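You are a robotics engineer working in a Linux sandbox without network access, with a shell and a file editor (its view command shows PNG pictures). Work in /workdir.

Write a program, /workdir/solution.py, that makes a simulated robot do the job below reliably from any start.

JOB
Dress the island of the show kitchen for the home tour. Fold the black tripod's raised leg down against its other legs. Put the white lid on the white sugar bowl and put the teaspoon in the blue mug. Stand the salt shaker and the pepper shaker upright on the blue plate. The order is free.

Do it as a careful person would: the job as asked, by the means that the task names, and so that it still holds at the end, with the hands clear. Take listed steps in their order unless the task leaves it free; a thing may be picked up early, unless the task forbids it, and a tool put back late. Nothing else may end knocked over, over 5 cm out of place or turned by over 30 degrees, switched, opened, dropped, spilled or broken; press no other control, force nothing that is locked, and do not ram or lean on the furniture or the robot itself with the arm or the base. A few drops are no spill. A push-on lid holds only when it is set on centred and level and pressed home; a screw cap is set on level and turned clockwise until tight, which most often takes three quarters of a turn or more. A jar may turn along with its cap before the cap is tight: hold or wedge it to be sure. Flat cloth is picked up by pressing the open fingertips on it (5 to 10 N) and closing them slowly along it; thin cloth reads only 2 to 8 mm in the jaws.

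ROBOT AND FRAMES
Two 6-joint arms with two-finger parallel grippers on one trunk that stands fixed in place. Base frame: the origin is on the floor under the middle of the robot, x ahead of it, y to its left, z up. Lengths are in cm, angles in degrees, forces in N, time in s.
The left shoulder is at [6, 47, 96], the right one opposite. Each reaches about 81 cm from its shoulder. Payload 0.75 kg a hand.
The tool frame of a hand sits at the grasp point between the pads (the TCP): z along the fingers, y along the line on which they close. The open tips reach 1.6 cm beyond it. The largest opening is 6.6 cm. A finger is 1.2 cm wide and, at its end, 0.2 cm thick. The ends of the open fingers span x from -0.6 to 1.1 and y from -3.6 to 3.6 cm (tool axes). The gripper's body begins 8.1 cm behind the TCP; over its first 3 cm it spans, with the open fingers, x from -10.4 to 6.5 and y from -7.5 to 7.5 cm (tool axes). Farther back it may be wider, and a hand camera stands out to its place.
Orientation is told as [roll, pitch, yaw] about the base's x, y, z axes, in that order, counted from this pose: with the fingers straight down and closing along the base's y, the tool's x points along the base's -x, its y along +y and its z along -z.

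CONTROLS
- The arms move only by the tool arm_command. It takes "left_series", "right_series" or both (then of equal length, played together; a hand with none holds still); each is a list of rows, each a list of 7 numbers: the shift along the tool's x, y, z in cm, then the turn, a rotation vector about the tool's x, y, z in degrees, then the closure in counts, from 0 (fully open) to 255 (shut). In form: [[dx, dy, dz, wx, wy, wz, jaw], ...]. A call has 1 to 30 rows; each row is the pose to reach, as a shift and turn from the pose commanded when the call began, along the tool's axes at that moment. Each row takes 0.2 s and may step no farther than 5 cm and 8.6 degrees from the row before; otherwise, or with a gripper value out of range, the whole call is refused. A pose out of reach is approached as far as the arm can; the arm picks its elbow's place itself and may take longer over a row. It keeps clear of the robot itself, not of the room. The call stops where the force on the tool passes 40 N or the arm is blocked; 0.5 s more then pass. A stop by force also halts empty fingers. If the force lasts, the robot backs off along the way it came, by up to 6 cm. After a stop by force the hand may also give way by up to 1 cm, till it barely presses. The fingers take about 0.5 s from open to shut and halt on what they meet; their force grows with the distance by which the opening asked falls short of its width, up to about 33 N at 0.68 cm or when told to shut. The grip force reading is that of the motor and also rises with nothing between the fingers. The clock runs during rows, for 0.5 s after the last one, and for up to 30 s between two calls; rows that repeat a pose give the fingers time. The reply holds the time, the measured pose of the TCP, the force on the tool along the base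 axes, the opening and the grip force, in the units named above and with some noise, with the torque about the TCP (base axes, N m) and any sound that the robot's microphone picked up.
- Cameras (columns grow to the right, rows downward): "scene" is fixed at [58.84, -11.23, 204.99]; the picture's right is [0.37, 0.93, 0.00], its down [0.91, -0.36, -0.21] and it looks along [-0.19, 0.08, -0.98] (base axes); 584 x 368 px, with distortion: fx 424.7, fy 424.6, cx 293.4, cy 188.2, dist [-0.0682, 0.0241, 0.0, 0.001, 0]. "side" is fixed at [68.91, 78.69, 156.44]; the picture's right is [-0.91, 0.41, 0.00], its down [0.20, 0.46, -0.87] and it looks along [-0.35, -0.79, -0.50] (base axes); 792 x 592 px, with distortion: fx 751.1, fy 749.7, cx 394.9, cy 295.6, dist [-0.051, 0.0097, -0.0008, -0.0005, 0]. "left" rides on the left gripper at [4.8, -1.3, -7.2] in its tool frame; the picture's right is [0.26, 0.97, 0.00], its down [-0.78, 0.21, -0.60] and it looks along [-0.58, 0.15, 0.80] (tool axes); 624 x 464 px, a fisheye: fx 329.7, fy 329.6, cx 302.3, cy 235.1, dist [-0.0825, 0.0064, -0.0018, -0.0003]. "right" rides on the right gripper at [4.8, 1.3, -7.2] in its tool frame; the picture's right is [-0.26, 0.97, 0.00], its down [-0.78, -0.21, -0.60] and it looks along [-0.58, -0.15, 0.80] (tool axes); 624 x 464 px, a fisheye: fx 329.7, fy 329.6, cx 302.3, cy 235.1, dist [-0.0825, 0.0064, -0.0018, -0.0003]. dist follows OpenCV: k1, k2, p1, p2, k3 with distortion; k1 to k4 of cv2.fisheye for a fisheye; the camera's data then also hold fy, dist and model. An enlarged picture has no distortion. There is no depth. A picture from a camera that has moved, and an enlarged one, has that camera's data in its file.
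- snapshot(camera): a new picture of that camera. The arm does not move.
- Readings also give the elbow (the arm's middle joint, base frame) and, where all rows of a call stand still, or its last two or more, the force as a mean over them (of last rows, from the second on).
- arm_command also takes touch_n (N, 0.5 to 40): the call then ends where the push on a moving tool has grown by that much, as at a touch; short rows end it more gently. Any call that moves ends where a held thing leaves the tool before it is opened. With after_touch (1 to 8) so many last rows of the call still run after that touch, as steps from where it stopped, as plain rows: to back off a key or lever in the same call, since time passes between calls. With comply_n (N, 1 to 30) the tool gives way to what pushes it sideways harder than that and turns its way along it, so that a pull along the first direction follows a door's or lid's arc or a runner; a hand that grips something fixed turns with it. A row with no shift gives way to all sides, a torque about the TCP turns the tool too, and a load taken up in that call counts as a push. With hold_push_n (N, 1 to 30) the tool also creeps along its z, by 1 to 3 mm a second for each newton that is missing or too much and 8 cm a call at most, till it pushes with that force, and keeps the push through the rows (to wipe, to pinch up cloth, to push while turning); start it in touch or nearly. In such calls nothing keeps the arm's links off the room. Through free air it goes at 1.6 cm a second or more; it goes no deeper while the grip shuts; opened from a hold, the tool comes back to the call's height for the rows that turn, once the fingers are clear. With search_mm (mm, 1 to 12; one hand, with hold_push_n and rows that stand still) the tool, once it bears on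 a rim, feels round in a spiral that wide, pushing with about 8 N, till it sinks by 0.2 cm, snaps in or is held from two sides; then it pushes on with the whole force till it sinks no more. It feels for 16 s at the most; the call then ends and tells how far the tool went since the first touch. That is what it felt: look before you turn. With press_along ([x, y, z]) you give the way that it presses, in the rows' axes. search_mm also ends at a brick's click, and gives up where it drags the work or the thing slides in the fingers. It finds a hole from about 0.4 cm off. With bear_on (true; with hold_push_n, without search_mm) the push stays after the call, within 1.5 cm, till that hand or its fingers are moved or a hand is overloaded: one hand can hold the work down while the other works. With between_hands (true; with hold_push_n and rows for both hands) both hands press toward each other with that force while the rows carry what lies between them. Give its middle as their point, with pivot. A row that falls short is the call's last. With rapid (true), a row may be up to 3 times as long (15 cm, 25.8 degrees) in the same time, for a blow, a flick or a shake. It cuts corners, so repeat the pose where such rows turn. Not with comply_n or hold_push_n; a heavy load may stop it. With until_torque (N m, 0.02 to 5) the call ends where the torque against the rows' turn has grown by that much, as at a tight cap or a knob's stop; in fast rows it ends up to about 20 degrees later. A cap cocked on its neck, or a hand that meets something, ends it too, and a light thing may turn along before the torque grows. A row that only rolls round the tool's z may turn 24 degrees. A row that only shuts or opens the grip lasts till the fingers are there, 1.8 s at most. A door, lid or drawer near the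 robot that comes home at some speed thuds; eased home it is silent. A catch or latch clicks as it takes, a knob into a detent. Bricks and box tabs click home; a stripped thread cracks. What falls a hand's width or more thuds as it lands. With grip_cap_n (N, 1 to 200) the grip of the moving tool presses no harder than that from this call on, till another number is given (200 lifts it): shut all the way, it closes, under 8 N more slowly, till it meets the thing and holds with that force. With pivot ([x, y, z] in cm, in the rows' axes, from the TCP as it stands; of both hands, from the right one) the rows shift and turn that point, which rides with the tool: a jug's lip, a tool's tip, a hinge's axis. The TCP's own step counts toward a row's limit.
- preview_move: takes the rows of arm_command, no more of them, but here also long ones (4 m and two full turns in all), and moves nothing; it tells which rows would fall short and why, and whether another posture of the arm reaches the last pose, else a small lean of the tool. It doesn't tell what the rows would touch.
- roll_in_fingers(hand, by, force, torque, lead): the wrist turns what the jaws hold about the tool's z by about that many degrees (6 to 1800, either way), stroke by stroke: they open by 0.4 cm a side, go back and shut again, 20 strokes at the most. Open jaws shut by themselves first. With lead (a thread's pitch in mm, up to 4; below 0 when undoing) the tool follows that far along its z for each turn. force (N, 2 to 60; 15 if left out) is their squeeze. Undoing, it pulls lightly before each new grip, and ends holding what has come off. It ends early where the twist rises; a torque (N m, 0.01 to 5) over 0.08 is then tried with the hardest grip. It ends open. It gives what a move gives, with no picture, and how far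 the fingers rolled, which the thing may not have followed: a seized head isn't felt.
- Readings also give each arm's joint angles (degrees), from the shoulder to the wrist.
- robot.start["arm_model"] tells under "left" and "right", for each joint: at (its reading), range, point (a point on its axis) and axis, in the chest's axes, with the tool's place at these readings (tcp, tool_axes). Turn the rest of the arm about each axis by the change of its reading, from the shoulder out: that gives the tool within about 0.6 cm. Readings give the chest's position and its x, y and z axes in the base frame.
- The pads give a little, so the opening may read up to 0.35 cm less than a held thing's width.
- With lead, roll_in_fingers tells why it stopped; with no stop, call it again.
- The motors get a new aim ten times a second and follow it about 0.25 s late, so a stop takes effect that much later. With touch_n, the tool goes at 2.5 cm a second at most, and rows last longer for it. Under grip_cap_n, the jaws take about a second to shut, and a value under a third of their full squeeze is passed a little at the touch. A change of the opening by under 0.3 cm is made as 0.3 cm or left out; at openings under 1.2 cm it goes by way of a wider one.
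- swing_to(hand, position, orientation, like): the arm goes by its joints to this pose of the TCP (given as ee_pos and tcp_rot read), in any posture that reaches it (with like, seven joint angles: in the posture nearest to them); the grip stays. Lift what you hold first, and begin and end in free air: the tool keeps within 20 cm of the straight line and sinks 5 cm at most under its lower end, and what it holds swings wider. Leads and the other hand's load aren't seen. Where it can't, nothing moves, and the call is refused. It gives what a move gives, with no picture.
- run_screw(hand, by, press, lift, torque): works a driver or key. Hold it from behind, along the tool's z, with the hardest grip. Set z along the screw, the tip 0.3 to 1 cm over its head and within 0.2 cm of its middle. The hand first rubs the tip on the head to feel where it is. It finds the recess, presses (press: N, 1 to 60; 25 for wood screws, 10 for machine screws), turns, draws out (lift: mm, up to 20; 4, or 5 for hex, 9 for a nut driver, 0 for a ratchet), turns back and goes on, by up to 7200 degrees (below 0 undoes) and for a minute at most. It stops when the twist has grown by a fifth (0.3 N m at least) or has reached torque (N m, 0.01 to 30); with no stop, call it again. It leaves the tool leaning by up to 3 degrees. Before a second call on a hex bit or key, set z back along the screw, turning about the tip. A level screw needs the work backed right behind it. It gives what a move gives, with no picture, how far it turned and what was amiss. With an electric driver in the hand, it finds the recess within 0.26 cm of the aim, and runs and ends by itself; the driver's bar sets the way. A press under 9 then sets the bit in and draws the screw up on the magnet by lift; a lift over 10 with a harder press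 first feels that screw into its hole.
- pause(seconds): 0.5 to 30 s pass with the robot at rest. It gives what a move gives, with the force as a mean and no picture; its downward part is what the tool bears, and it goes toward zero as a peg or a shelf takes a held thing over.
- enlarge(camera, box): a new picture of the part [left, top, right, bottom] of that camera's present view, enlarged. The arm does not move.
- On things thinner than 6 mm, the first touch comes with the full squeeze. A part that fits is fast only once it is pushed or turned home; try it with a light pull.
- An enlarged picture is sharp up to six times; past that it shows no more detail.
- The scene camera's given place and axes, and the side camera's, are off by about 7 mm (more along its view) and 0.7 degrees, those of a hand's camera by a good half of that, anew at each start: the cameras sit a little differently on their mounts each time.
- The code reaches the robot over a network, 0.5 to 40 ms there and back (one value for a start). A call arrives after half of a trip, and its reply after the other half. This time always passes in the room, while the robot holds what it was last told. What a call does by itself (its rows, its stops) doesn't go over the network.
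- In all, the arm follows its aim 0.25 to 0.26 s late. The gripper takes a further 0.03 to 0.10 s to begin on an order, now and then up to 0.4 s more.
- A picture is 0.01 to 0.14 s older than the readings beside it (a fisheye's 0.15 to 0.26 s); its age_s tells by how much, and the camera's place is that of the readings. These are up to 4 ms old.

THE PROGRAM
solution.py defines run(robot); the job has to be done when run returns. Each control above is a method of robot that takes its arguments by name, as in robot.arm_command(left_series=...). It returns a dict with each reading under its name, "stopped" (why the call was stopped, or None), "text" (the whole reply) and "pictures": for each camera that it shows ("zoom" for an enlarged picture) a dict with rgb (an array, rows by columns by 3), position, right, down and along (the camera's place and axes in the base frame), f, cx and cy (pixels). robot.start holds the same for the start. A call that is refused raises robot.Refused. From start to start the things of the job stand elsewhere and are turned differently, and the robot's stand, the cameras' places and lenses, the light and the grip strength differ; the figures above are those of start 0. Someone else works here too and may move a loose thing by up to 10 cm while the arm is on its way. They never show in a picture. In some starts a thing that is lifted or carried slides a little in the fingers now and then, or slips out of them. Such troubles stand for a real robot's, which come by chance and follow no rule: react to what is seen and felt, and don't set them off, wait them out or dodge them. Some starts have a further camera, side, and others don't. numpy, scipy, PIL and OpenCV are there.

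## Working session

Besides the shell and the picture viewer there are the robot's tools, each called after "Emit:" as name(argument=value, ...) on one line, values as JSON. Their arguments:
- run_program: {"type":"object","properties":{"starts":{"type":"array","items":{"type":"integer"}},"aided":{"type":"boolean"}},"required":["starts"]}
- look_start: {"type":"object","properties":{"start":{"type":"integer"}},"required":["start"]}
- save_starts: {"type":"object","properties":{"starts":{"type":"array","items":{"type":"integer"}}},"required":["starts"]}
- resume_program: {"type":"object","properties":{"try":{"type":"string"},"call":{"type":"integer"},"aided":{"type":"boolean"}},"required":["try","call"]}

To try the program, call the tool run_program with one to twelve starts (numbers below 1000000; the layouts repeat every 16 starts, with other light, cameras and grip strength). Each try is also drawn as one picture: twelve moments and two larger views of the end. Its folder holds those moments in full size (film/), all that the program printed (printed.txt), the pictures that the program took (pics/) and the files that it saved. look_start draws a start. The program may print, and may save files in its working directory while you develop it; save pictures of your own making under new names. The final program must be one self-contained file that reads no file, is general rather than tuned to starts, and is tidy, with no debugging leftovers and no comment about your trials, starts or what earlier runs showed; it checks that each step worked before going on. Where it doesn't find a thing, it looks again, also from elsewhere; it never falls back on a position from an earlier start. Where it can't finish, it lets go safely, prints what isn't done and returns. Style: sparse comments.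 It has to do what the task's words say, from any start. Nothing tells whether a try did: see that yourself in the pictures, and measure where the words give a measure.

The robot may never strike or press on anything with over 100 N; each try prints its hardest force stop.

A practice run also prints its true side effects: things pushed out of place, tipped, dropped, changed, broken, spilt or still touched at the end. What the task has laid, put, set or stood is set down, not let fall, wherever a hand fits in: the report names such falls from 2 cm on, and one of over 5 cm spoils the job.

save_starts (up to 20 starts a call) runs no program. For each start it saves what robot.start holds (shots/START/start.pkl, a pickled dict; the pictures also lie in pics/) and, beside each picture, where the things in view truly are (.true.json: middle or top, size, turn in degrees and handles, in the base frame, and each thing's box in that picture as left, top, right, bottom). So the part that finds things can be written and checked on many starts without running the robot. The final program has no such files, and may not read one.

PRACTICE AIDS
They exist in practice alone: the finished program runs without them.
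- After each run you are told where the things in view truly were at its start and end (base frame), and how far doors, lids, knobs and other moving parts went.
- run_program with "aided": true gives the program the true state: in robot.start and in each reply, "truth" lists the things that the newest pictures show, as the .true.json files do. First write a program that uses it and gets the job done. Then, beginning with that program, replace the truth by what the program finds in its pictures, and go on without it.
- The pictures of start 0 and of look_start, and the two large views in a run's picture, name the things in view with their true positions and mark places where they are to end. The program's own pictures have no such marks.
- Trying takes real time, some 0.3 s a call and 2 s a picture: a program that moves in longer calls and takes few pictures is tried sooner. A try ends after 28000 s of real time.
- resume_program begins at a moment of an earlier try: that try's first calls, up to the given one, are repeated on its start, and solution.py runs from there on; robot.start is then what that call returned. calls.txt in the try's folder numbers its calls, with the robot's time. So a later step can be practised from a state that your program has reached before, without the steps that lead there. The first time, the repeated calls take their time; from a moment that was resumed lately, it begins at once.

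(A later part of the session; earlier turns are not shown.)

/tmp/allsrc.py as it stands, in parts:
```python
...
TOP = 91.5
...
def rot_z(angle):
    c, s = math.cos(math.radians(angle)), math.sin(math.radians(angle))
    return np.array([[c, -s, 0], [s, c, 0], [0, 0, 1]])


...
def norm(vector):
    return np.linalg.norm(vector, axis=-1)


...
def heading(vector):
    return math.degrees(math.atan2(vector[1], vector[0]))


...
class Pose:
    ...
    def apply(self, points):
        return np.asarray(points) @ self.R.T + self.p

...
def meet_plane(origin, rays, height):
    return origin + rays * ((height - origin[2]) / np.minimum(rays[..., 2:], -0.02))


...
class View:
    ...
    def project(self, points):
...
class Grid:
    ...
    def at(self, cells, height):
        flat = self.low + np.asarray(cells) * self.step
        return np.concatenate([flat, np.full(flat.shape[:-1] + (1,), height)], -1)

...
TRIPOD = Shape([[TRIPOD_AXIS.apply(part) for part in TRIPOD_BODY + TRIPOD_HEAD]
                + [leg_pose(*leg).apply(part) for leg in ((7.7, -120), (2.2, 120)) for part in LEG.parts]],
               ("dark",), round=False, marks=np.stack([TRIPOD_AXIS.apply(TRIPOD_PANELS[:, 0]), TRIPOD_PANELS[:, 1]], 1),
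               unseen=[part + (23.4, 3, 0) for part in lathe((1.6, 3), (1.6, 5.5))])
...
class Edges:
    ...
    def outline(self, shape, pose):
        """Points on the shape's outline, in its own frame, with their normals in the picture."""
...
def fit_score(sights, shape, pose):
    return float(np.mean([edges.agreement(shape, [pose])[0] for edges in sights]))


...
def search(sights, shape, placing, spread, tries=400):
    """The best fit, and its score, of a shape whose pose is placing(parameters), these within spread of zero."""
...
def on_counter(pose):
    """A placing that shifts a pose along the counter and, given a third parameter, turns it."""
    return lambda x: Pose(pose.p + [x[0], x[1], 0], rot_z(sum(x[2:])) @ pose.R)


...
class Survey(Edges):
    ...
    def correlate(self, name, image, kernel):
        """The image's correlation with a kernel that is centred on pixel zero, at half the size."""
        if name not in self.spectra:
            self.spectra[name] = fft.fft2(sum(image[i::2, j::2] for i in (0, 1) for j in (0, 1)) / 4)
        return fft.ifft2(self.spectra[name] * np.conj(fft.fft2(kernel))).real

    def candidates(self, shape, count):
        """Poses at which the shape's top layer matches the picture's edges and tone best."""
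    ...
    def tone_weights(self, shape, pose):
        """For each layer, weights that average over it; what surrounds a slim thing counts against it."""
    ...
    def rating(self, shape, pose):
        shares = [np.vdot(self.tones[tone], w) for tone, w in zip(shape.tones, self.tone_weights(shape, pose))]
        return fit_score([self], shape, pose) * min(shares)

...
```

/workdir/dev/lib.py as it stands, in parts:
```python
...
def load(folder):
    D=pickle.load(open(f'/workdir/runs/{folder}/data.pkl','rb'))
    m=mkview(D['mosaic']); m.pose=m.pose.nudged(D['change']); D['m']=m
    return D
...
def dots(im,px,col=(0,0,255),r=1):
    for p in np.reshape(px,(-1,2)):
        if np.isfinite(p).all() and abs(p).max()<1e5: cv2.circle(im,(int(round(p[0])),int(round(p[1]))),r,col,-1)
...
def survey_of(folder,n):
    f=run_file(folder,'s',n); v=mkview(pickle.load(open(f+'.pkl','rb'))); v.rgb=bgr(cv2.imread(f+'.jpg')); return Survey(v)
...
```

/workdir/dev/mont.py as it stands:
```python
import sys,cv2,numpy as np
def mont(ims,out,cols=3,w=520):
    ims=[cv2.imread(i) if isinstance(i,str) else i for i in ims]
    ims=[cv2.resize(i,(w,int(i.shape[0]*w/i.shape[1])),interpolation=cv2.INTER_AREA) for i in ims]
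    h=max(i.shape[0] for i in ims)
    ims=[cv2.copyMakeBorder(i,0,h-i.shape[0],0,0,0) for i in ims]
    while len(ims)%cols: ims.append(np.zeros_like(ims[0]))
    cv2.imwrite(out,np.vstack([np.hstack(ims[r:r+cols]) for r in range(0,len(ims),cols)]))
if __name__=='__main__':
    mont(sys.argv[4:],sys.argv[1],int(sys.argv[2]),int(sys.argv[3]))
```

```bash
cd /workdir/dev; cat t_log.py lib.py t_cal5.py t_tmp.py; ls ../runs; ls ../runs/017 | head -30; df -h /workdir | tail -1
```

```text
# ---- development logging (not part of the final program)
import pickle as _pk, time as _tm, traceback as _tb
np.set_printoptions(precision=2, suppress=True, linewidth=200)
_LOG = {"n": 0, "t0": _tm.time(), "rec": [], "clock": 0}
def _log(*a):
    with open("log.txt", "a") as f: print("%4d/%4d" % (_tm.time() - _LOG["t0"], _LOG["clock"]), *a, file=f)
def _wrap(owner, name, after):
    get = (lambda: globals()[name]) if owner is None else (lambda: owner.__dict__[name])
    raw = get(); static = isinstance(raw, staticmethod); fn = raw.__func__ if static else raw
    def w(*a, **k):
        try: r = fn(*a, **k)
        except Trouble as e:
            if not getattr(e, "seen", 0): _log("TROUBLE in", name, e); e.seen = 1
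            raise
        after(r, *a, **k); return r
    if owner is None: globals()[name] = w
    else: setattr(owner, name, staticmethod(w) if static else w)
def _name(shape): return next((k for k, v in globals().items() if v is shape), "?")
def _tr(r, arm, reply):
    _LOG["clock"] = reply.get("clock", 0); arm.force = np.array(reply[arm.side + "_contact_force"]); arm.gf = reply[arm.side + "_grasp_force"]
_wrap(Arm, "take_readings", _tr)
_wrap(Arm, "command", lambda *a, **k: None)
_wrap(Arm, "line", lambda *a, **k: None)
_wrap(Arm, "follow", lambda r, arm, path, learn=True: _log("   follow", arm.side[0], len(path), "at", arm.pose.p, "err", (arm.pose.p - arm.true_pose(path[-1]).p), "q", arm.read.round().astype(int), "F", arm.force.round().astype(int), "gap", arm.gap))
_wrap(Arm, "open_to", lambda r, arm, gap, rows=1: _log("   jaw", round(gap, 2), "->", arm.gap, arm.gf))
def _shot(sights, shape, pose, tag):
    ns = []
    for edges in sights:
        _LOG["n"] += 1; v = edges.view; ns.append(_LOG["n"])
        im = np.ascontiguousarray(v.rgb[..., ::-1]); im = (255 * (im / 255.) ** .75).astype(np.uint8)
        cv2.drawContours(im, cv2.findContours(edges.hidden, cv2.RETR_LIST, cv2.CHAIN_APPROX_NONE)[0], -1, (255, 128, 0), 1)
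        px = v.project(pose.apply(edges.outline(shape, pose)[0][::3]))
        for p in px[edges.visible(px)]: cv2.circle(im, (int(round(p[0])), int(round(p[1]))), 1, (0, 0, 255), -1)
        cv2.putText(im, "%d %s" % (_LOG["n"], tag), (5, 20), 0, .6, (0, 255, 0), 2)
        cv2.imwrite("v%03d.jpg" % _LOG["n"], im)
        _pk.dump(dict(view=v.__dict__ | {"pose": (v.pose.p, v.pose.R), "rgb": cv2.imencode(".jpg", v.rgb, [1, 96])[1]}, hidden=np.packbits(edges.hidden), shape=_name(shape), pose=(pose.p, pose.R), tag=tag), open("v%03d.pkl" % _LOG["n"], "wb"))
    return "#" + ",".join(map(str, ns))
def _scores(sights, shape, pose): return np.array([fit_score([e], shape, pose) for e in sights])
_confirm = confirm
def confirm(sights, name, shape, pose, *a):
    try: r = _confirm(sights, name, shape, pose, *a)
    except Trouble as e:
        _log("  confirm FAILED", name, _shot(sights, shape, pose, name + " failed"), _scores(sights, shape, pose)); e.seen = 1
        raise
    _log("  confirm", name, _shot(sights, shape, r, name), _scores(sights, shape, r), "shift", (r.p - pose.p)[:2], round(norm(to_rotvec(r.R @ pose.R.T)), 1))
    return r
_measure = Load.measure
def _m(load, *sights):
    before = load.pose; _measure(load, *sights); w = load.pose; sh = load.cargo.shape
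    _log("  held", load.cargo.name, _shot(sights, sh, w, "held"), _scores(sights, sh, before), "->", _scores(sights, sh, w), "moved", w.p - before.p, "turn %.1f" % norm(to_rotvec(w.R @ before.R.T)), "at", w.p, "axis", unit(w.R @ np.diff(load.cargo.spine, axis=0)[0]), "gap", load.arm.gap)
Load.measure = _m
def _things(r, survey, *a):
    _LOG["n"] += 1
    cv2.imwrite("s%03d.jpg" % _LOG["n"], survey.view.rgb[..., ::-1], [1, 95])
    _pk.dump(survey.view.__dict__ | {"pose": (survey.view.pose.p, survey.view.pose.R), "rgb": None}, open("s%03d.pkl" % _LOG["n"], "wb"))
    _log("SURVEY #%d" % _LOG["n"], {k: (v.p[:2].round(2).tolist() if isinstance(v, Pose) else [s.p.round(2).tolist() for s in v] if isinstance(v, list) else v) for k, v in r.__dict__.items() if k not in ("clutter", "mouth")})
_wrap(None, "find_things", _things)
_wrap(None, "plan_transfer", lambda r, arms, cargo, src, goal, th: _log("PLAN", cargo.name, goal.holder, r and (r.arm.side, round(r.cost, 1), round(angle_between((r.pick.thing @ r.grip).R[:, 2], -UP)))))
_wrap(None, "plan_delivery", lambda r, *a: _log("DELIVER", r[0].thing.p, round(r[0].cost, 1), len(r[1])))
_wrap(Job, "set_down", lambda r, job, load, goal, place: _log("  SET_DOWN", r, "apart %.2f" % load.apart(load.pose, place)))
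_wrap(None, "lie_of", lambda r, sights, cargo, found: len(cargo.lies) > 1 and _log("  LIE", [l is r for l in cargo.lies].index(True), np.array([search(sights, cargo.shape, on_counter(found @ l), [0.6, 0.6, 5])[1] for l in cargo.lies])))
_wrap(Job, "search_from_hands", lambda r, job: _log("HAND SEARCH", job.things.complete()))
_wrap(Job, "watch", lambda *a: None)
_wrap(Job, "take", lambda *a: None)
_wrap(None, "plan_fold", lambda r, *a: _log("FOLD", r[0].side))
def _cal(r, job):
    _log("CALIBRATED", [len(a.sightings) for a in job.arms], np.array([a.sight_errors(a.calibration).std() for a in job.arms]))
    _pk.dump([a.calibration for a in job.arms], open("cal.pkl", "wb"))
_wrap(Job, "calibrate", _cal)
_run = run
def run(robot):
    try: _run(robot)
    except Exception: _log(_tb.format_exc()); print(_tb.format_exc()[-600:])
    _log("END", _tm.strftime("%H:%M:%S", _tm.gmtime(_LOG["t0"])), _tm.strftime("%H:%M:%S", _tm.gmtime()))
"""dev helper: load the sources as one module and rebuild saved data"""
import glob,pickle,json,sys,types
sys.path.insert(0,'/workdir/dev')
src=''.join(open(f).read() for f in sorted(glob.glob('/workdir/dev/src/[0-9]*.py')))
open('/tmp/allsrc.py','w').write(src)
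sys.path.insert(0,'/tmp')
from allsrc import *
import allsrc
from mont import mont
np.set_printoptions(precision=2,suppress=True,linewidth=170)
def mkview(d):
    v=View.__new__(View); v.__dict__.update(d); v.pose=Pose(*d['pose']); return v
def truth(i):
    T={}
    for f in glob.glob(f'/workdir/shots/{i%16}/pics/*.true.json'):
        for t in json.load(open(f))['things']: T[t['name']]=t
    return T
def load(folder):
    D=pickle.load(open(f'/workdir/runs/{folder}/data.pkl','rb'))
    m=mkview(D['mosaic']); m.pose=m.pose.nudged(D['change']); D['m']=m
    return D
def bgr(x): return np.ascontiguousarray(x[...,::-1])
def crop(view,point,half,scale):
    c=view.project(point); M=np.array([[scale,0,half*scale-scale*c[0]],[0,scale,half*scale-scale*c[1]]],float)
    im=cv2.warpAffine(view.rgb,M,(int(2*half*scale),)*2,flags=cv2.INTER_CUBIC)
    return bgr(im),(lambda P: view.project(P)*scale+M[:,2])
def dots(im,px,col=(0,0,255),r=1):
    for p in np.reshape(px,(-1,2)):
        if np.isfinite(p).all() and abs(p).max()<1e5: cv2.circle(im,(int(round(p[0])),int(round(p[1]))),r,col,-1)
FOLD={0:'008_start0',**{i:f'009_start{i}' for i in range(1,9)},**{i:f'010_start{i}' for i in range(9,16)}}
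def circle(c,r,z,n=48):
    a=np.linspace(0,2*np.pi,n,endpoint=False); return np.c_[c[0]+r*np.cos(a),c[1]+r*np.sin(a),np.full(n,z)]
def mugaxis(T):
    t=T['mug']; a=np.radians(t['yaw']); return np.array(t['centre'][:2])-1.85*np.array([np.cos(a),np.sin(a)])
class Fake:
    def __init__(s,start): s.start=start
def arms_of(D):
    arms=[Arm(Fake(D['start']),s) for s in ('left','right')]
    for a,c in zip(arms,D['cal']): a.calibration=c
    return arms
def plane(v,o,e1,e2,r1,r2,s,step=1):
    u=np.arange(*r1,s); z=np.arange(r2[1],r2[0],-s)
    G=o+u[None,:,None]*e1+z[:,None,None]*e2
    im=bgr(v.sample(G)[0]).copy(); im=(255*(im/255.)**0.6).astype(np.uint8)
    for k in range(int(np.ceil(r1[0]/step))*step,int(r1[1])+1,step):
        for h in range(int(np.ceil(r2[0]/step))*step,int(r2[1])+1,step): cv2.drawMarker(im,(int((k-r1[0])/s),int((r2[1]-h)/s)),(0,0,255) if k%10 and h%10 else (0,255,0),cv2.MARKER_CROSS,7)
    return im
def gauge(i):
    R,t=json.load(open(f'/workdir/runs/{FOLD[i%16]}/gauge.json')); return lambda c:np.array(R)@np.array(c)[:2]+t
def run_file(folder,kind,n):
    folder=glob.glob(f'/workdir/runs/*{folder}')[-1]
    return [f[:-4] for f in (f'{folder}/{kind}{n:03d}.pkl',f'{folder}/{kind}{n:02d}.pkl') if glob.glob(f)][0]
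def survey_of(folder,n):
    f=run_file(folder,'s',n); v=mkview(pickle.load(open(f+'.pkl','rb'))); v.rgb=bgr(cv2.imread(f+'.jpg')); return Survey(v)
def edges_of(folder,n):
    d=pickle.load(open(run_file(folder,'v',n)+'.pkl','rb')); v=mkview(d['view'])
    if v.rgb.ndim<3: v.rgb=cv2.imdecode(v.rgb,1)
    h,w=v.rgb.shape[:2]
    return Edges(v,np.unpackbits(d['hidden'])[:h*w].reshape(h,w).copy()),Pose(*d['pose']),d
def pic(f):
    d=json.load(open(f[:-4]+'.json')); d['rgb']=bgr(cv2.imread(f)); return d
class Replay:
    """serves a run's saved pictures in order"""
    class Refused(Exception): pass
    def __init__(s,folder):
        s.folder=glob.glob(f'/workdir/runs/*{folder}')[-1]; n=int(s.folder.split('start')[-1])
        s.start=pickle.load(open(f'/workdir/shots/{n%16}/start.pkl','rb'))
        s.files=sorted(glob.glob(s.folder+'/pics/*.png'),key=lambda f:int(f.split('/')[-1].split('_')[0]))[4:]
    def next(s,kind):
        while not s.files[0].endswith(kind+'.png'): s.files.pop(0)
        s.last=s.files.pop(0); return {'pictures':{kind:pic(s.last)}}
    def snapshot(s,camera): return s.next(camera)
    def enlarge(s,camera,box): return s.next('zoom')
from lib import *
import os,time
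def cached(folder):
    f=f'/tmp/mosaic_{folder}.pkl'; r=Replay(folder)
    if not os.path.exists(f): pickle.dump(overhead_mosaic(r),open(f,'wb'))
    return r,pickle.load(open(f,'rb'))
def per(a):
    e=a.sight_errors(a.calibration); o=[];k=0
    for _,r,_ in a.sightings: o.append(e[k:k+3*len(r)].std()); k+=3*len(r)
    return np.array(o)
def calibrated(folder,fresh=False):
    f=f'/tmp/cal5_{folder}.pkl'
    r,m=cached(folder); arms=[Arm(r,s) for s in ('left','right')]
    P=[[a.picture() for k in range(8)] for a in arms]
    if fresh or not os.path.exists(f):
        cur=calibrate(arms,m,P)
        pickle.dump((cur,[(a.calibration,a.sightings) for a in arms]),open(f,'wb'))
    cur,c=pickle.load(open(f,'rb'))
    for a,(k,s) in zip(arms,c): a.calibration,a.sightings=k,s
    return r,m.placed(cur),arms
if __name__=='__main__':
    for folder in sorted(glob.glob('/workdir/runs/01[34]_*'))[int(sys.argv[1])::2]:
        folder=folder.split('/')[-1]; r,m,arms=calibrated(folder,True); print(folder,*[per(a) for a in arms],flush=True)
from t_cal5 import *
folder=sys.argv[1]
r,m=cached(folder); arms=[Arm(r,s) for s in ('left','right')]
P=[[a.picture() for k in range(8)] for a in arms]
pose=m.pose
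for rough in (True,False,False,True,False):
    grain=GrainMap(m.placed(pose))
    for arm,pics in zip(arms,P):
        arm.sightings=[]; o=[]
        for view,read in pics:
            ok=arm.sight(grain,view,read,rough); o.append(len(arm.sightings[-1][1]) if ok else 0)
            if ok and rough: arm.refit()
        print(rough,arm.side,o)
    pose=calibrate_overhead(arms,m.pose,pose)
    print(pose.p-m.pose.p,to_rotvec(pose.R@m.pose.R.T))
    for a in arms: print(per(a),a.calibration)
ims=[cv2.resize(bgr(v.rgb),None,fx=.6,fy=.6) for v,_ in P[1]]
cv2.imwrite('/tmp/a_%s.png'%folder,np.vstack([np.hstack(ims[:4]),np.hstack(ims[4:])]))
002_start0
003_start7
003_start9
004_start0
005_start0
006_start0
007_start12
008_start0
009_start1
009_start2
009_start3
009_start4
009_start5
009_start6
009_start7
009_start8
010_start10
010_start11
010_start12
010_start13
010_start14
010_start15
010_start9
011_start4
012_start5
013_start16
013_start24
014_start17
014_start18
014_start19
014_start20
014_start21
014_start22
014_start23
014_start25
014_start26
014_start27
014_start28
014_start29
015_start18
015_start23
015_start7
016_start1
016_start14
016_start4
016_start6
017_start30
017_start31
017_start32
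017_start33
017_start34
017_start35
017_start36
017_start37
017_start38
017_start39
017_start40
017_start41
/dev/vda        252G  5.6G   76G   7% /ls: cannot access '../runs/017': No such file or directory
```

```bash
cd /workdir/dev; grep -h SURVEY ../runs/017_start31/log.txt | cut -c1-330; echo; grep -h SURVEY ../runs/017_start35/log.txt | head -5| cut -c1-330; echo;  grep -h SURVEY ../runs/017_start38/log.txt | cut -c1-330; ls ../runs/01[3-7]*/s*.pkl | wc -l
```

```text
 441/ 142 SURVEY #1 {'tripod': [40.23, -0.05], 'opening': 45, 'lid': [43.6, -11.19], 'bowl': [61.71, -12.23], 'covered': False, 'mug': [43.27, -34.81], 'filled': False, 'spoon': [42.36, -21.32], 'plate': [55.23, 29.67], 'shakers': [[36.89, 23.18, 91.5], [32.27, 30.67, 91.5]]}
 611/ 233 SURVEY #4 {'tripod': None, 'opening': None, 'lid': [43.6, -11.19], 'bowl': [61.71, -12.23], 'covered': False, 'mug': [43.27, -34.81], 'filled': False, 'spoon': [42.36, -21.32], 'plate': [55.23, 29.67], 'shakers': [[36.89, 23.18, 91.5], [32.22, 30.61, 91.5]]}
 732/ 233 SURVEY #5 {'tripod': None, 'opening': None, 'lid': [43.6, -11.19], 'bowl': [61.76, -12.22], 'covered': False, 'mug': [43.27, -34.81], 'filled': False, 'spoon': [42.36, -21.32], 'plate': [55.23, 29.67], 'shakers': [[36.89, 23.18, 91.5], [32.27, 30.67, 91.5]]}
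 815/ 288 SURVEY #6 {'tripod': None, 'opening': None, 'lid': None, 'bowl': None, 'covered': False, 'mug': None, 'filled': False, 'spoon': None, 'plate': [55.19, 29.66], 'shakers': []}
 905/ 310 SURVEY #7 {'tripod': None, 'opening': None, 'lid': None, 'bowl': None, 'covered': False, 'mug': None, 'filled': False, 'spoon': None, 'plate': [55.24, 29.7], 'shakers': []}
1010/ 331 SURVEY #8 {'tripod': None, 'opening': None, 'lid': None, 'bowl': None, 'covered': False, 'mug': None, 'filled': False, 'spoon': None, 'plate': [55.24, 29.74], 'shakers': []}
1089/ 355 SURVEY #9 {'tripod': None, 'opening': None, 'lid': None, 'bowl': None, 'covered': False, 'mug': None, 'filled': False, 'spoon': None, 'plate': None, 'shakers': []}
1210/ 376 SURVEY #10 {'tripod': [40.12, -0.07], 'opening': 0, 'lid': None, 'bowl': None, 'covered': False, 'mug': None, 'filled': False, 'spoon': None, 'plate': None, 'shakers': []}
1522/ 482 SURVEY #29 {'tripod': None, 'opening': None, 'lid': None, 'bowl': [61.72, -12.22], 'covered': np.True_, 'mug': [43.27, -34.81], 'filled': False, 'spoon': [42.36, -21.32], 'plate': [55.23, 29.67], 'shakers': [[36.9, 23.19, 91.5], [32.27, 30.67, 91.5]]}
1655/ 482 SURVEY #30 {'tripod': None, 'opening': None, 'lid': None, 'bowl': [61.72, -12.22], 'covered': np.True_, 'mug': [43.27, -34.81], 'filled': False, 'spoon': [42.36, -21.32], 'plate': [55.23, 29.67], 'shakers': [[36.9, 23.18, 91.5], [32.27, 30.67, 91.5]]}
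1753/ 538 SURVEY #31 {'tripod': None, 'opening': None, 'lid': None, 'bowl': None, 'covered': False, 'mug': None, 'filled': False, 'spoon': None, 'plate': [55.16, 29.67], 'shakers': []}
1833/ 562 SURVEY #32 {'tripod': None, 'opening': None, 'lid': None, 'bowl': None, 'covered': False, 'mug': None, 'filled': False, 'spoon': None, 'plate': [55.22, 29.72], 'shakers': []}
1899/ 582 SURVEY #33 {'tripod': None, 'opening': None, 'lid': None, 'bowl': None, 'covered': False, 'mug': None, 'filled': False, 'spoon': None, 'plate': [55.18, 29.74], 'shakers': []}
1942/ 606 SURVEY #34 {'tripod': None, 'opening': None, 'lid': None, 'bowl': None, 'covered': False, 'mug': None, 'filled': False, 'spoon': None, 'plate': None, 'shakers': []}
1979/ 627 SURVEY #35 {'tripod': [40.12, -0.07], 'opening': 0, 'lid': None, 'bowl': None, 'covered': False, 'mug': None, 'filled': False, 'spoon': None, 'plate': None, 'shakers': []}
2126/ 721 SURVEY #54 {'tripod': None, 'opening': None, 'lid': None, 'bowl': [61.72, -12.22], 'covered': np.True_, 'mug': [43.27, -34.81], 'filled': np.True_, 'spoon': None, 'plate': [55.23, 29.67], 'shakers': [[36.91, 23.18, 91.5], [32.27, 30.67, 91.5]]}
2172/ 721 SURVEY #55 {'tripod': None, 'opening': None, 'lid': None, 'bowl': [61.72, -12.22], 'covered': np.True_, 'mug': [43.28, -34.82], 'filled': np.True_, 'spoon': None, 'plate': [55.23, 29.67], 'shakers': [[36.92, 23.18, 91.5], [32.27, 30.67, 91.5]]}
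2209/ 773 SURVEY #56 {'tripod': None, 'opening': None, 'lid': None, 'bowl': None, 'covered': False, 'mug': None, 'filled': False, 'spoon': None, 'plate': [55.25, 29.68], 'shakers': []}
2239/ 795 SURVEY #57 {'tripod': None, 'opening': None, 'lid': None, 'bowl': None, 'covered': False, 'mug': None, 'filled': False, 'spoon': None, 'plate': [55.16, 29.69], 'shakers': []}
2268/ 813 SURVEY #58 {'tripod': None, 'opening': None, 'lid': None, 'bowl': None, 'covered': False, 'mug': None, 'filled': False, 'spoon': None, 'plate': [55.18, 29.68], 'shakers': []}
2296/ 835 SURVEY #59 {'tripod': None, 'opening': None, 'lid': None, 'bowl': None, 'covered': False, 'mug': None, 'filled': False, 'spoon': None, 'plate': None, 'shakers': []}
2322/ 854 SURVEY #60 {'tripod': [40.1, -0.07], 'opening': 0, 'lid': None, 'bowl': None, 'covered': False, 'mug': None, 'filled': False, 'spoon': None, 'plate': None, 'shakers': []}
2452/ 943 SURVEY #79 {'tripod': None, 'opening': None, 'lid': None, 'bowl': [61.72, -12.22], 'covered': np.True_, 'mug': [43.27, -34.81], 'filled': np.True_, 'spoon': None, 'plate': [55.23, 29.68], 'shakers': [[32.27, 30.67, 91.5]]}
2493/ 943 SURVEY #80 {'tripod': None, 'opening': None, 'lid': None, 'bowl': [61.72, -12.22], 'covered': np.True_, 'mug': [43.27, -34.81], 'filled': np.True_, 'spoon': None, 'plate': [55.21, 29.68], 'shakers': [[32.27, 30.67, 91.5]]}
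2521/ 988 SURVEY #81 {'tripod': None, 'opening': None, 'lid': None, 'bowl': None, 'covered': False, 'mug': None, 'filled': False, 'spoon': None, 'plate': [55.11, 29.66], 'shakers': []}
2551/1007 SURVEY #82 {'tripod': None, 'opening': None, 'lid': None, 'bowl': None, 'covered': False, 'mug': None, 'filled': False, 'spoon': None, 'plate': [55.17, 29.72], 'shakers': []}
2584/1025 SURVEY #83 {'tripod': None, 'opening': None, 'lid': None, 'bowl': None, 'covered': False, 'mug': None, 'filled': False, 'spoon': None, 'plate': [55.21, 29.69], 'shakers': []}
2614/1051 SURVEY #84 {'tripod': None, 'opening': None, 'lid': None, 'bowl': None, 'covered': False, 'mug': None, 'filled': False, 'spoon': None, 'plate': None, 'shakers': []}
2642/1070 SURVEY #85 {'tripod': [40.13, -0.08], 'opening': 0, 'lid': None, 'bowl': None, 'covered': False, 'mug': None, 'filled': False, 'spoon': None, 'plate': None, 'shakers': []}
2671/1089 SURVEY #86 {'tripod': None, 'opening': None, 'lid': None, 'bowl': [61.77, -12.24], 'covered': np.True_, 'mug': [43.33, -34.86], 'filled': False, 'spoon': None, 'plate': None, 'shakers': []}
2702/1109 SURVEY #87 {'tripod': None, 'opening': None, 'lid': None, 'bowl': [61.58, -12.18], 'covered': np.True_, 'mug': None, 'filled': False, 'spoon': None, 'plate': [55.14, 29.71], 'shakers': []}
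2739/1143 SURVEY #88 {'tripod': None, 'opening': None, 'lid': None, 'bowl': [61.63, -12.23], 'covered': np.True_, 'mug': None, 'filled': False, 'spoon': None, 'plate': None, 'shakers': []}
2770/1161 SURVEY #89 {'tripod': None, 'opening': None, 'lid': [61.78, -12.06], 'bowl': [61.57, -12.32], 'covered': np.False_, 'mug': None, 'filled': False, 'spoon': None, 'plate': None, 'shakers': []}
2799/1184 SURVEY #90 {'tripod': None, 'opening': None, 'lid': None, 'bowl': [61.67, -12.21], 'covered': np.True_, 'mug': None, 'filled': False, 'spoon': None, 'plate': None, 'shakers': []}
2826/1202 SURVEY #91 {'tripod': None, 'opening': None, 'lid': None, 'bowl': None, 'covered': False, 'mug': [43.37, -34.8], 'filled': False, 'spoon': None, 'plate': None, 'shakers': []}
2853/1222 SURVEY #92 {'tripod': [40.25, -0.1], 'opening': 0, 'lid': [61.98, -12.1], 'bowl': [61.67, -12.25], 'covered': np.False_, 'mug': None, 'filled': False, 'spoon': None, 'plate': None, 'shakers': []}
2880/1240 SURVEY #93 {'tripod': None, 'opening': None, 'lid': None, 'bowl': None, 'covered': False, 'mug': None, 'filled': False, 'spoon': None, 'plate': [55.25, 29.72], 'shakers': []}
2908/1260 SURVEY #94 {'tripod': [40.24, -0.18], 'opening': 0, 'lid': [61.81, -12.21], 'bowl': [61.5, -12.23], 'covered': np.False_, 'mug': None, 'filled': False, 'spoon': None, 'plate': [55.24, 29.56], 'shakers': []}
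3038/1352 SURVEY #113 {'tripod': None, 'opening': None, 'lid': None, 'bowl': [61.72, -12.22], 'covered': np.True_, 'mug': [43.27, -34.81], 'filled': np.True_, 'spoon': None, 'plate': [56.24, 29.91], 'shakers': [[61.59, 30.13, 91.5], [57.26, 32.34, 92.1]]}
3081/1352 SURVEY #114 {'tripod': None, 'opening': None, 'lid': None, 'bowl': [61.72, -12.22], 'covered': np.True_, 'mug': [43.27, -34.81], 'filled': np.True_, 'spoon': None, 'plate': [56.24, 29.91], 'shakers': [[61.59, 30.13, 91.5], [57.26, 32.34, 92.1]]}
3117/1404 SURVEY #115 {'tripod': None, 'opening': None, 'lid': None, 'bowl': None, 'covered': False, 'mug': None, 'filled': False, 'spoon': None, 'plate': None, 'shakers': []}
3150/1428 SURVEY #116 {'tripod': None, 'opening': None, 'lid': None, 'bowl': None, 'covered': False, 'mug': None, 'filled': False, 'spoon': None, 'plate': [56.25, 29.83], 'shakers': []}
3183/1450 SURVEY #117 {'tripod': None, 'opening': None, 'lid': None, 'bowl': None, 'covered': False, 'mug': None, 'filled': False, 'spoon': None, 'plate': [56.16, 29.86], 'shakers': []}
3212/1474 SURVEY #118 {'tripod': None, 'opening': None, 'lid': None, 'bowl': None, 'covered': False, 'mug': None, 'filled': False, 'spoon': None, 'plate': None, 'shakers': []}
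3241/1493 SURVEY #119 {'tripod': [40.11, -0.09], 'opening': 0, 'lid': None, 'bowl': None, 'covered': False, 'mug': None, 'filled': False, 'spoon': None, 'plate': None, 'shakers': []}
3318/1547 SURVEY #123 {'tripod': None, 'opening': None, 'lid': None, 'bowl': [61.72, -12.22], 'covered': np.True_, 'mug': [43.27, -34.81], 'filled': np.True_, 'spoon': None, 'plate': [56.23, 29.85], 'shakers': [[61.59, 30.13, 91.5], [57.26, 32.34, 92.1]]}
3359/1547 SURVEY #124 {'tripod': None, 'opening': None, 'lid': None, 'bowl': [61.72, -12.22], 'covered': np.True_, 'mug': [43.27, -34.81], 'filled': np.True_, 'spoon': None, 'plate': [56.24, 29.91], 'shakers': [[61.59, 30.13, 91.5], [57.26, 32.34, 92.1]]}
3394/1599 SURVEY #125 {'tripod': None, 'opening': None, 'lid': None, 'bowl': None, 'covered': False, 'mug': None, 'filled': False, 'spoon': None, 'plate': [56.25, 29.75], 'shakers': []}
3425/1622 SURVEY #126 {'tripod': None, 'opening': None, 'lid': None, 'bowl': None, 'covered': False, 'mug': None, 'filled': False, 'spoon': None, 'plate': [56.2, 29.86], 'shakers': []}
3456/1643 SURVEY #127 {'tripod': None, 'opening': None, 'lid': None, 'bowl': None, 'covered': False, 'mug': None, 'filled': False, 'spoon': None, 'plate': [56.15, 29.82], 'shakers': []}
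3483/1665 SURVEY #128 {'tripod': None, 'opening': None, 'lid': None, 'bowl': None, 'covered': False, 'mug': None, 'filled': False, 'spoon': None, 'plate': [56.14, 29.92], 'shakers': []}
3508/1682 SURVEY #129 {'tripod': [40.14, -0.08], 'opening': 0, 'lid': None, 'bowl': None, 'covered': False, 'mug': None, 'filled': False, 'spoon': None, 'plate': None, 'shakers': []}
3572/1731 SURVEY #133 {'tripod': None, 'opening': None, 'lid': None, 'bowl': [61.72, -12.22], 'covered': np.True_, 'mug': [43.27, -34.81], 'filled': np.True_, 'spoon': None, 'plate': [56.23, 29.85], 'shakers': [[61.59, 30.13, 91.5], [57.26, 32.34, 92.1]]}
3609/1731 SURVEY #134 {'tripod': None, 'opening': None, 'lid': None, 'bowl': [61.72, -12.22], 'covered': np.True_, 'mug': [43.27, -34.81], 'filled': np.True_, 'spoon': None, 'plate': [56.22, 29.85], 'shakers': [[61.59, 30.13, 91.5], [57.26, 32.34, 92.1]]}
3639/1776 SURVEY #135 {'tripod': None, 'opening': None, 'lid': None, 'bowl': None, 'covered': False, 'mug': None, 'filled': False, 'spoon': None, 'plate': [56.13, 29.8], 'shakers': []}
3667/1795 SURVEY #136 {'tripod': None, 'opening': None, 'lid': None, 'bowl': None, 'covered': False, 'mug': None, 'filled': False, 'spoon': None, 'plate': [56.23, 29.83], 'shakers': []}
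3694/1815 SURVEY #137 {'tripod': None, 'opening': None, 'lid': None, 'bowl': None, 'covered': False, 'mug': None, 'filled': False, 'spoon': None, 'plate': [56.16, 29.87], 'shakers': []}
3726/1835 SURVEY #138 {'tripod': None, 'opening': None, 'lid': None, 'bowl': None, 'covered': False, 'mug': None, 'filled': False, 'spoon': None, 'plate': [56.19, 29.9], 'shakers': []}
3755/1859 SURVEY #139 {'tripod': [40.02, -0.08], 'opening': 0, 'lid': None, 'bowl': None, 'covered': False, 'mug': None, 'filled': False, 'spoon': None, 'plate': None, 'shakers': []}
3827/1910 SURVEY #143 {'tripod': None, 'opening': None, 'lid': None, 'bowl': [61.72, -12.22], 'covered': np.True_, 'mug': [43.27, -34.81], 'filled': np.True_, 'spoon': None, 'plate': [56.23, 29.85], 'shakers': [[61.59, 30.13, 91.5], [57.26, 32.34, 92.1]]}
3867/1910 SURVEY #144 {'tripod': None, 'opening': None, 'lid': None, 'bowl': [61.72, -12.22], 'covered': np.True_, 'mug': [43.27, -34.81], 'filled': np.True_, 'spoon': None, 'plate': [56.24, 29.91], 'shakers': [[61.59, 30.13, 91.5], [57.26, 32.34, 92.1]]}
3898/1961 SURVEY #145 {'tripod': None, 'opening': None, 'lid': None, 'bowl': None, 'covered': False, 'mug': None, 'filled': False, 'spoon': None, 'plate': [56.13, 29.85], 'shakers': []}
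3929/1982 SURVEY #146 {'tripod': None, 'opening': None, 'lid': None, 'bowl': None, 'covered': False, 'mug': None, 'filled': False, 'spoon': None, 'plate': [56.19, 29.84], 'shakers': []}
3961/2004 SURVEY #147 {'tripod': None, 'opening': None, 'lid': None, 'bowl': None, 'covered': False, 'mug': None, 'filled': False, 'spoon': None, 'plate': [56.21, 29.84], 'shakers': []}
3990/2025 SURVEY #148 {'tripod': None, 'opening': None, 'lid': None, 'bowl': None, 'covered': False, 'mug': None, 'filled': False, 'spoon': None, 'plate': [56.12, 30.0], 'shakers': []}
4022/2046 SURVEY #149 {'tripod': [40.12, -0.08], 'opening': 0, 'lid': None, 'bowl': None, 'covered': False, 'mug': None, 'filled': False, 'spoon': None, 'plate': None, 'shakers': []}
4099/2101 SURVEY #153 {'tripod': None, 'opening': None, 'lid': None, 'bowl': [61.72, -12.22], 'covered': np.True_, 'mug': [43.27, -34.81], 'filled': np.True_, 'spoon': None, 'plate': [56.24, 29.91], 'shakers': [[61.59, 30.13, 91.5], [57.26, 32.34, 92.1]]}
4146/2101 SURVEY #154 {'tripod': None, 'opening': None, 'lid': None, 'bowl': [61.72, -12.22], 'covered': np.True_, 'mug': [43.27, -34.81], 'filled': np.True_, 'spoon': None, 'plate': [56.24, 29.91], 'shakers': [[61.59, 30.13, 91.5], [57.26, 32.34, 92.1]]}
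4179/2154 SURVEY #155 {'tripod': None, 'opening': None, 'lid': None, 'bowl': None, 'covered': False, 'mug': None, 'filled': False, 'spoon': None, 'plate': [56.25, 29.82], 'shakers': []}
4211/2175 SURVEY #156 {'tripod': None, 'opening': None, 'lid': None, 'bowl': None, 'covered': False, 'mug': None, 'filled': False, 'spoon': None, 'plate': [56.21, 29.83], 'shakers': []}
4243/2197 SURVEY #157 {'tripod': None, 'opening': None, 'lid': None, 'bowl': None, 'covered': False, 'mug': None, 'filled': False, 'spoon': None, 'plate': [56.22, 29.85], 'shakers': []}
4274/2220 SURVEY #158 {'tripod': None, 'opening': None, 'lid': None, 'bowl': None, 'covered': False, 'mug': None, 'filled': False, 'spoon': None, 'plate': [56.13, 29.91], 'shakers': []}
4305/2241 SURVEY #159 {'tripod': [40.08, -0.07], 'opening': 0, 'lid': None, 'bowl': None, 'covered': False, 'mug': None, 'filled': False, 'spoon': None, 'plate': None, 'shakers': []}
4380/2295 SURVEY #163 {'tripod': None, 'opening': None, 'lid': None, 'bowl': [61.72, -12.22], 'covered': np.True_, 'mug': [43.27, -34.81], 'filled': np.True_, 'spoon': None, 'plate': [56.24, 29.91], 'shakers': [[61.59, 30.13, 91.5], [57.26, 32.34, 92.1]]}
4421/2295 SURVEY #164 {'tripod': None, 'opening': None, 'lid': None, 'bowl': [61.72, -12.22], 'covered': np.True_, 'mug': [43.27, -34.81], 'filled': np.True_, 'spoon': None, 'plate': [56.22, 29.87], 'shakers': [[61.59, 30.13, 91.5], [57.26, 32.34, 92.1]]}
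4457/2347 SURVEY #165 {'tripod': None, 'opening': None, 'lid': None, 'bowl': None, 'covered': False, 'mug': None, 'filled': False, 'spoon': None, 'plate': [56.14, 29.8], 'shakers': []}
4490/2370 SURVEY #166 {'tripod': None, 'opening': None, 'lid': None, 'bowl': None, 'covered': False, 'mug': None, 'filled': False, 'spoon': None, 'plate': [56.15, 29.8], 'shakers': []}
4522/2392 SURVEY #167 {'tripod': None, 'opening': None, 'lid': None, 'bowl': None, 'covered': False, 'mug': None, 'filled': False, 'spoon': None, 'plate': [56.16, 29.83], 'shakers': []}
4556/2415 SURVEY #168 {'tripod': None, 'opening': None, 'lid': None, 'bowl': None, 'covered': False, 'mug': None, 'filled': False, 'spoon': None, 'plate': [56.16, 29.92], 'shakers': []}
4590/2439 SURVEY #169 {'tripod': [40.07, -0.06], 'opening': 0, 'lid': None, 'bowl': None, 'covered': False, 'mug': None, 'filled': False, 'spoon': None, 'plate': None, 'shakers': []}

 517/ 145 SURVEY #1 {'tripod': None, 'opening': None, 'lid': [44.18, -8.45], 'bowl': [58.35, -4.31], 'covered': False, 'mug': [45.66, -27.13], 'filled': False, 'spoon': [31.81, -11.11], 'plate': [62.87, 28.41], 'shakers': [[45.78, 36.6, 91.5], [44.88, 45.59, 91.5]]}
 638/ 145 SURVEY #2 {'tripod': None, 'opening': None, 'lid': [44.18, -8.45], 'bowl': [58.35, -4.31], 'covered': False, 'mug': [45.66, -27.13], 'filled': False, 'spoon': [31.81, -11.11], 'plate': [62.87, 28.41], 'shakers': [[45.78, 36.6, 91.5], [44.88, 45.59, 91.5]]}
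 721/ 234 SURVEY #3 {'tripod': [40.0, 9.9], 'opening': 43, 'lid': None, 'bowl': None, 'covered': False, 'mug': None, 'filled': False, 'spoon': None, 'plate': [62.93, 28.5], 'shakers': []}
 909/ 294 SURVEY #6 {'tripod': [39.89, 9.87], 'opening': 3, 'lid': [44.18, -8.45], 'bowl': [58.35, -4.31], 'covered': False, 'mug': [45.66, -27.13], 'filled': False, 'spoon': [31.68, -11.0], 'plate': [62.87, 28.41], 'shakers': [[45.78, 36.6, 91.5], [44.88, 45.59, 91.5]]}
1065/ 349 SURVEY #10 {'tripod': [39.89, 9.86], 'opening': 3, 'lid': [44.18, -8.45], 'bowl': [58.35, -4.31], 'covered': False, 'mug': [45.66, -27.13], 'filled': False, 'spoon': [31.68, -11.0], 'plate': [62.87, 28.41], 'shakers': [[45.78, 36.6, 91.5], [44.88, 45.59, 91.5]]}

 398/ 141 SURVEY #1 {'tripod': [39.69, -0.13], 'opening': 45, 'lid': [34.78, -11.09], 'bowl': [64.41, -14.34], 'covered': False, 'mug': [47.25, -38.95], 'filled': False, 'spoon': [36.28, -26.67], 'plate': [54.22, 32.85], 'shakers': [[32.11, 17.79, 91.5], [31.47, 26.05, 91.5]]}
 583/ 230 SURVEY #4 {'tripod': [39.67, -0.33], 'opening': 2, 'lid': [34.78, -11.09], 'bowl': [64.41, -14.34], 'covered': False, 'mug': [47.19, -38.94], 'filled': False, 'spoon': [36.28, -26.67], 'plate': [54.22, 32.85], 'shakers': [[32.11, 17.79, 91.5], [31.47, 26.05, 91.5]]}
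 826/ 317 SURVEY #23 {'tripod': None, 'opening': None, 'lid': None, 'bowl': [64.39, -14.33], 'covered': np.True_, 'mug': [47.19, -38.94], 'filled': False, 'spoon': [36.26, -26.74], 'plate': [54.22, 32.85], 'shakers': [[32.11, 17.79, 91.5], [31.47, 26.05, 91.5]]}
 946/ 317 SURVEY #24 {'tripod': [39.68, -0.33], 'opening': 2, 'lid': None, 'bowl': [64.39, -14.33], 'covered': np.True_, 'mug': [47.25, -38.95], 'filled': False, 'spoon': [36.28, -26.67], 'plate': [54.22, 32.85], 'shakers': [[32.11, 17.79, 91.5], [31.47, 26.05, 91.5]]}
1260/ 432 SURVEY #45 {'tripod': [39.68, -0.33], 'opening': 2, 'lid': None, 'bowl': [64.39, -14.33], 'covered': np.True_, 'mug': [47.23, -38.92], 'filled': np.True_, 'spoon': None, 'plate': [54.22, 32.85], 'shakers': [[32.11, 17.79, 91.5], [31.47, 26.05, 91.5]]}
1570/ 531 SURVEY #64 {'tripod': None, 'opening': None, 'lid': None, 'bowl': [64.39, -14.33], 'covered': np.True_, 'mug': [47.23, -38.92], 'filled': np.True_, 'spoon': None, 'plate': [54.22, 32.87], 'shakers': [[31.47, 26.05, 91.5], [54.24, 35.85, 92.1]]}
1675/ 531 SURVEY #65 {'tripod': [39.67, -0.33], 'opening': 2, 'lid': None, 'bowl': [64.39, -14.33], 'covered': np.True_, 'mug': [47.23, -38.92], 'filled': np.True_, 'spoon': None, 'plate': [54.22, 32.87], 'shakers': [[31.47, 26.05, 91.5], [54.24, 35.82, 92.1]]}
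1916/ 641 SURVEY #86 {'tripod': [39.67, -0.33], 'opening': 2, 'lid': None, 'bowl': [64.39, -14.33], 'covered': np.True_, 'mug': [47.23, -38.92], 'filled': np.True_, 'spoon': None, 'plate': [54.22, 32.87], 'shakers': [[52.75, 30.31, 92.1], [54.25, 35.88, 92.1]]}
342
```

```bash
cd /workdir/dev; cat > t_trip.py <<'E'
from lib import *
import os
def overhead(folder):
    for f in sorted(glob.glob(f'/workdir/runs/{folder}/s[0-9]*.pkl')):
        if pickle.load(open(f,'rb'))['pose'][0][2]>180: yield int(os.path.basename(f)[1:-4])
def rated(S,shape,count):
    out=[]
    for pose in S.candidates(shape,count):
        x,_=search([S],shape,on_counter(pose),[0.6,0.6] if shape.round else [0.8,0.8,4],tries=200)
        p=on_counter(pose)(x); sc=fit_score([S],shape,p); out.append((S.rating(shape,p),sc,p,pose))
    return out
if __name__=='__main__':
  for folder in sys.argv[1:]:
    for n in list(overhead(folder))[:4]:
        S=survey_of(folder,n); r=rated(S,TRIPOD,5)
        print(folder,n,' | '.join('%.2f %.2f (%.1f %.1f %d)'%(a,b,*p.p[:2],heading(p.R[:,0])) for a,b,p,_ in r),flush=True)
E
time python t_trip.py 017_start31 017_start35 017_start38 017_start30
```

```text
017_start31 1 0.12 0.28 (65.5 2.8 -174) | 0.27 0.65 (40.1 -0.2 6) | 0.09 0.22 (68.4 3.1 -173) | 0.09 0.22 (69.6 3.2 -174) | 0.09 0.30 (59.9 2.0 -174)
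017_start31 4 0.13 0.28 (65.5 2.7 -174) | 0.11 0.30 (60.9 2.1 -174) | 0.07 0.27 (58.8 1.7 -175) | 0.13 0.31 (63.5 2.4 -174) | 0.10 0.23 (66.5 2.7 -174)
017_start31 5 0.13 0.29 (65.5 2.6 -174) | 0.07 0.27 (58.4 1.7 -175) | 0.11 0.30 (60.9 2.1 -174) | 0.13 0.31 (63.5 2.4 -174) | 0.10 0.24 (69.3 3.2 -173)
017_start31 29 0.13 0.29 (65.6 2.7 -174) | 0.11 0.30 (60.9 2.1 -174) | 0.08 0.28 (58.0 1.8 -174) | 0.13 0.30 (63.5 2.4 -174) | 0.09 0.21 (67.6 2.8 -174)
017_start35 1 0.10 0.43 (18.1 -26.4 90) | 0.08 0.44 (18.1 -17.2 90) | 0.08 0.43 (18.1 -15.0 90) | 0.08 0.44 (18.2 -19.6 90) | 0.09 0.44 (18.1 -20.9 90)
017_start35 2 0.10 0.43 (18.1 -26.7 90) | 0.08 0.44 (18.1 -18.0 90) | 0.02 0.35 (18.1 31.9 -90) | 0.04 0.31 (18.3 23.9 -90) | 0.09 0.44 (18.1 -21.0 90)
017_start35 6 0.08 0.25 (60.4 12.2 -173) | 0.08 0.45 (18.1 -17.7 90) | 0.10 0.42 (18.1 -26.5 90) | 0.23 0.66 (39.9 9.9 6) | 0.08 0.44 (18.1 -20.5 90)
017_start35 10 0.08 0.26 (60.4 12.1 -173) | 0.23 0.66 (39.9 9.9 6) | 0.10 0.43 (18.1 -26.1 90) | 0.08 0.44 (18.1 -18.5 90) | 0.09 0.44 (18.1 -20.5 89)
017_start38 1 0.12 0.28 (64.9 2.5 -174) | 0.29 0.66 (39.7 -0.3 6) | 0.10 0.24 (66.8 2.6 -174) | 0.10 0.24 (68.9 3.0 -174) | 0.10 0.30 (60.5 2.0 -174)
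017_start38 4 0.13 0.30 (64.9 2.2 -174) | 0.10 0.29 (60.5 1.9 -174) | 0.08 0.20 (67.5 2.6 -174) | 0.11 0.27 (68.9 2.9 -173) | 0.27 0.66 (39.7 -0.3 6)
017_start38 23 0.14 0.31 (64.9 2.2 -174) | 0.10 0.29 (60.2 1.8 -174) | 0.09 0.22 (67.6 2.6 -174) | 0.10 0.26 (68.9 2.9 -173) | 0.27 0.67 (39.7 -0.3 6)
017_start38 24 0.13 0.31 (64.9 2.2 -174) | 0.10 0.29 (60.2 1.8 -174) | 0.08 0.20 (67.5 2.6 -174) | 0.10 0.26 (68.9 2.9 -173) | 0.27 0.66 (39.7 -0.3 6)
017_start30 1 0.26 0.66 (40.5 -0.0 7) | 0.07 0.19 (69.7 2.6 -176) | 0.07 0.23 (65.5 2.7 -174) | 0.08 0.25 (63.6 2.6 -174) | 0.07 0.23 (61.3 2.1 -175)
017_start30 4 0.07 0.23 (65.8 2.9 -173) | 0.08 0.25 (63.8 2.6 -173) | 0.25 0.69 (40.5 0.1 6) | 0.06 0.19 (67.9 3.2 -173) | 0.10 0.29 (24.9 -30.3 89)
017_start30 23 0.08 0.24 (65.9 2.8 -174) | 0.07 0.23 (63.9 2.5 -174) | 0.06 0.20 (67.9 3.2 -173) | 0.25 0.69 (40.5 0.1 6) | 0.06 0.17 (71.9 2.8 -176)
017_start30 42 0.08 0.23 (65.6 2.7 -174) | 0.08 0.26 (63.5 2.5 -173) | 0.25 0.69 (40.5 0.1 6) | 0.06 0.20 (68.1 3.2 -173) | 0.10 0.29 (24.9 -30.3 89)
real	1m50.419s
user	1m48.723s
sys	0m1.380s
```

```bash
cd /workdir/dev; cat > t_trip2.py <<'E'
from t_trip import *
import time,re
def cands(self, shape, count, step=4, smear=0, base=0.3, nms=11):
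        top = replace(shape, layers=shape.layers[:1])
        middle = np.array([np.clip(self.view.pose.p[0], 44, 56), self.view.pose.p[1], TOP])
        height = TOP + self.outline(top, Pose(middle))[0][:, 2].mean()
        centre = self.view.project([*middle[:2], height])
        size = np.array(self.hidden.shape) // 2
        best, turns = np.zeros(size), np.zeros(size)
        D=ndimage.gaussian_filter(self.directions,smear) if smear else self.directions
        for yaw in [0] if shape.round else range(0, 360, step):
            pose = Pose(middle, rot_z(yaw))
            points, normals = self.outline(top, pose)
            columns, rows = np.round((self.view.project(pose.apply(points)) - centre) / 2).astype(int).T
            lines = np.zeros(size, np.complex64)
            np.add.at(lines, (rows, columns), np.square(normals @ [1, 1j]) / len(points))
            area = np.roll(self.tone_weights(top, pose)[0][::2, ::2], -np.round(centre[::-1] / 2).astype(int), (0, 1))
            tone = np.maximum(self.correlate(shape.tones[0], self.tones[shape.tones[0]], 4 * area), 0)
            match = (self.correlate("edges%s"%smear, D, lines) + base) * tone
            turns, best = np.where(match > best, yaw, turns), np.maximum(best, match)
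        peaks = np.argwhere((best == ndimage.maximum_filter(best, nms)) & (best > 0.02))
        peaks = peaks[np.argsort(-best[tuple(peaks.T)])[:count]]
        rays = np.c_[(2 * peaks[:, ::-1] + 0.5 - self.view.centre) / self.view.focal, np.ones(len(peaks))]
        places = meet_plane(self.view.pose.p, rays @ self.view.pose.R.T, height)
        return [(best[tuple(peak)],place[:2],turns[tuple(peak)]) for place, peak in zip(places, peaks)]
for folder,n,true in (('017_start31',4,(40.1,-.1)),('017_start35',1,(40,9.9)),('017_start38',23,(39.7,-.3)),('017_start30',23,(40.5,0.1))):
    S=survey_of(folder,n)
    for kw in ({},{'step':2},{'step':2,'base':0.1},{'step':3,'base':0},{'nms':31}):
        t=time.time(); c=cands(S,TRIPOD,60,**kw)
        k=[i for i,(m,p,y) in enumerate(c) if norm(p-true)<1.5 and abs((y-6+180)%360-180)<8]
        print(folder,kw,'rank',k[:1],[ (round(c[i][0],3),c[i][2]) for i in k[:1]],'best other %.3f'%max(m for i,(m,p,y) in enumerate(c) if i not in k),'%.1fs'%(time.time()-t),flush=True)
S=survey_of('017_start31',4)
im=np.hstack([bgr(S.view.rgb)[100:600,650:900],cv2.cvtColor((S.tones['dark'][100:600,650:900]*255).astype(np.uint8),8)])
px=S.view.project(Pose(np.array([40.1,-.1,TOP]),rot_z(6)).apply(S.outline(TRIPOD,Pose(np.array([40.1,-.1,TOP]),rot_z(6)))[0]))
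im=cv2.resize(im,None,fx=2,fy=2); dots(im,(px-[650,100])*2+[500,0]); cv2.imwrite('/tmp/a.png',im)
E
python t_trip2.py
```

```text
017_start31 {} rank [6] [(np.float64(0.183), np.float64(4.0))] best other 0.203 4.0s
017_start31 {'step': 2} rank [0] [(np.float64(0.356), np.float64(6.0))] best other 0.260 7.6s
017_start31 {'step': 2, 'base': 0.1} rank [0] [(np.float64(0.275), np.float64(6.0))] best other 0.168 7.5s
017_start31 {'step': 3, 'base': 0} rank [0] [(np.float64(0.235), np.float64(6.0))] best other 0.121 4.2s
017_start31 {'nms': 31} rank [2] [(np.float64(0.183), np.float64(4.0))] best other 0.203 3.3s
017_start35 {} rank [13] [(np.float64(0.161), np.float64(4.0))] best other 0.187 3.7s
017_start35 {'step': 2} rank [0] [(np.float64(0.264), np.float64(6.0))] best other 0.212 7.3s
017_start35 {'step': 2, 'base': 0.1} rank [0] [(np.float64(0.203), np.float64(6.0))] best other 0.128 7.6s
017_start35 {'step': 3, 'base': 0} rank [0] [(np.float64(0.173), np.float64(6.0))] best other 0.086 5.4s
017_start35 {'nms': 31} rank [7] [(np.float64(0.161), np.float64(4.0))] best other 0.187 3.8s
017_start38 {} rank [4] [(np.float64(0.18), np.float64(4.0))] best other 0.212 3.6s
017_start38 {'step': 2} rank [0] [(np.float64(0.35), np.float64(6.0))] best other 0.260 7.2s
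017_start38 {'step': 2, 'base': 0.1} rank [0] [(np.float64(0.271), np.float64(6.0))] best other 0.170 7.0s
017_start38 {'step': 3, 'base': 0} rank [0] [(np.float64(0.231), np.float64(6.0))] best other 0.125 4.6s
017_start38 {'nms': 31} rank [2] [(np.float64(0.18), np.float64(4.0))] best other 0.212 3.7s
017_start30 {} rank [3] [(np.float64(0.184), np.float64(4.0))] best other 0.200 3.5s
017_start30 {'step': 2} rank [0] [(np.float64(0.252), np.float64(6.0))] best other 0.201 7.3s
017_start30 {'step': 2, 'base': 0.1} rank [0] [(np.float64(0.191), np.float64(6.0))] best other 0.129 8.1s
017_start30 {'step': 3, 'base': 0} rank [0] [(np.float64(0.16), np.float64(6.0))] best other 0.093 5.2s
017_start30 {'nms': 31} rank [1] [(np.float64(0.184), np.float64(4.0))] best other 0.200 3.6s
```

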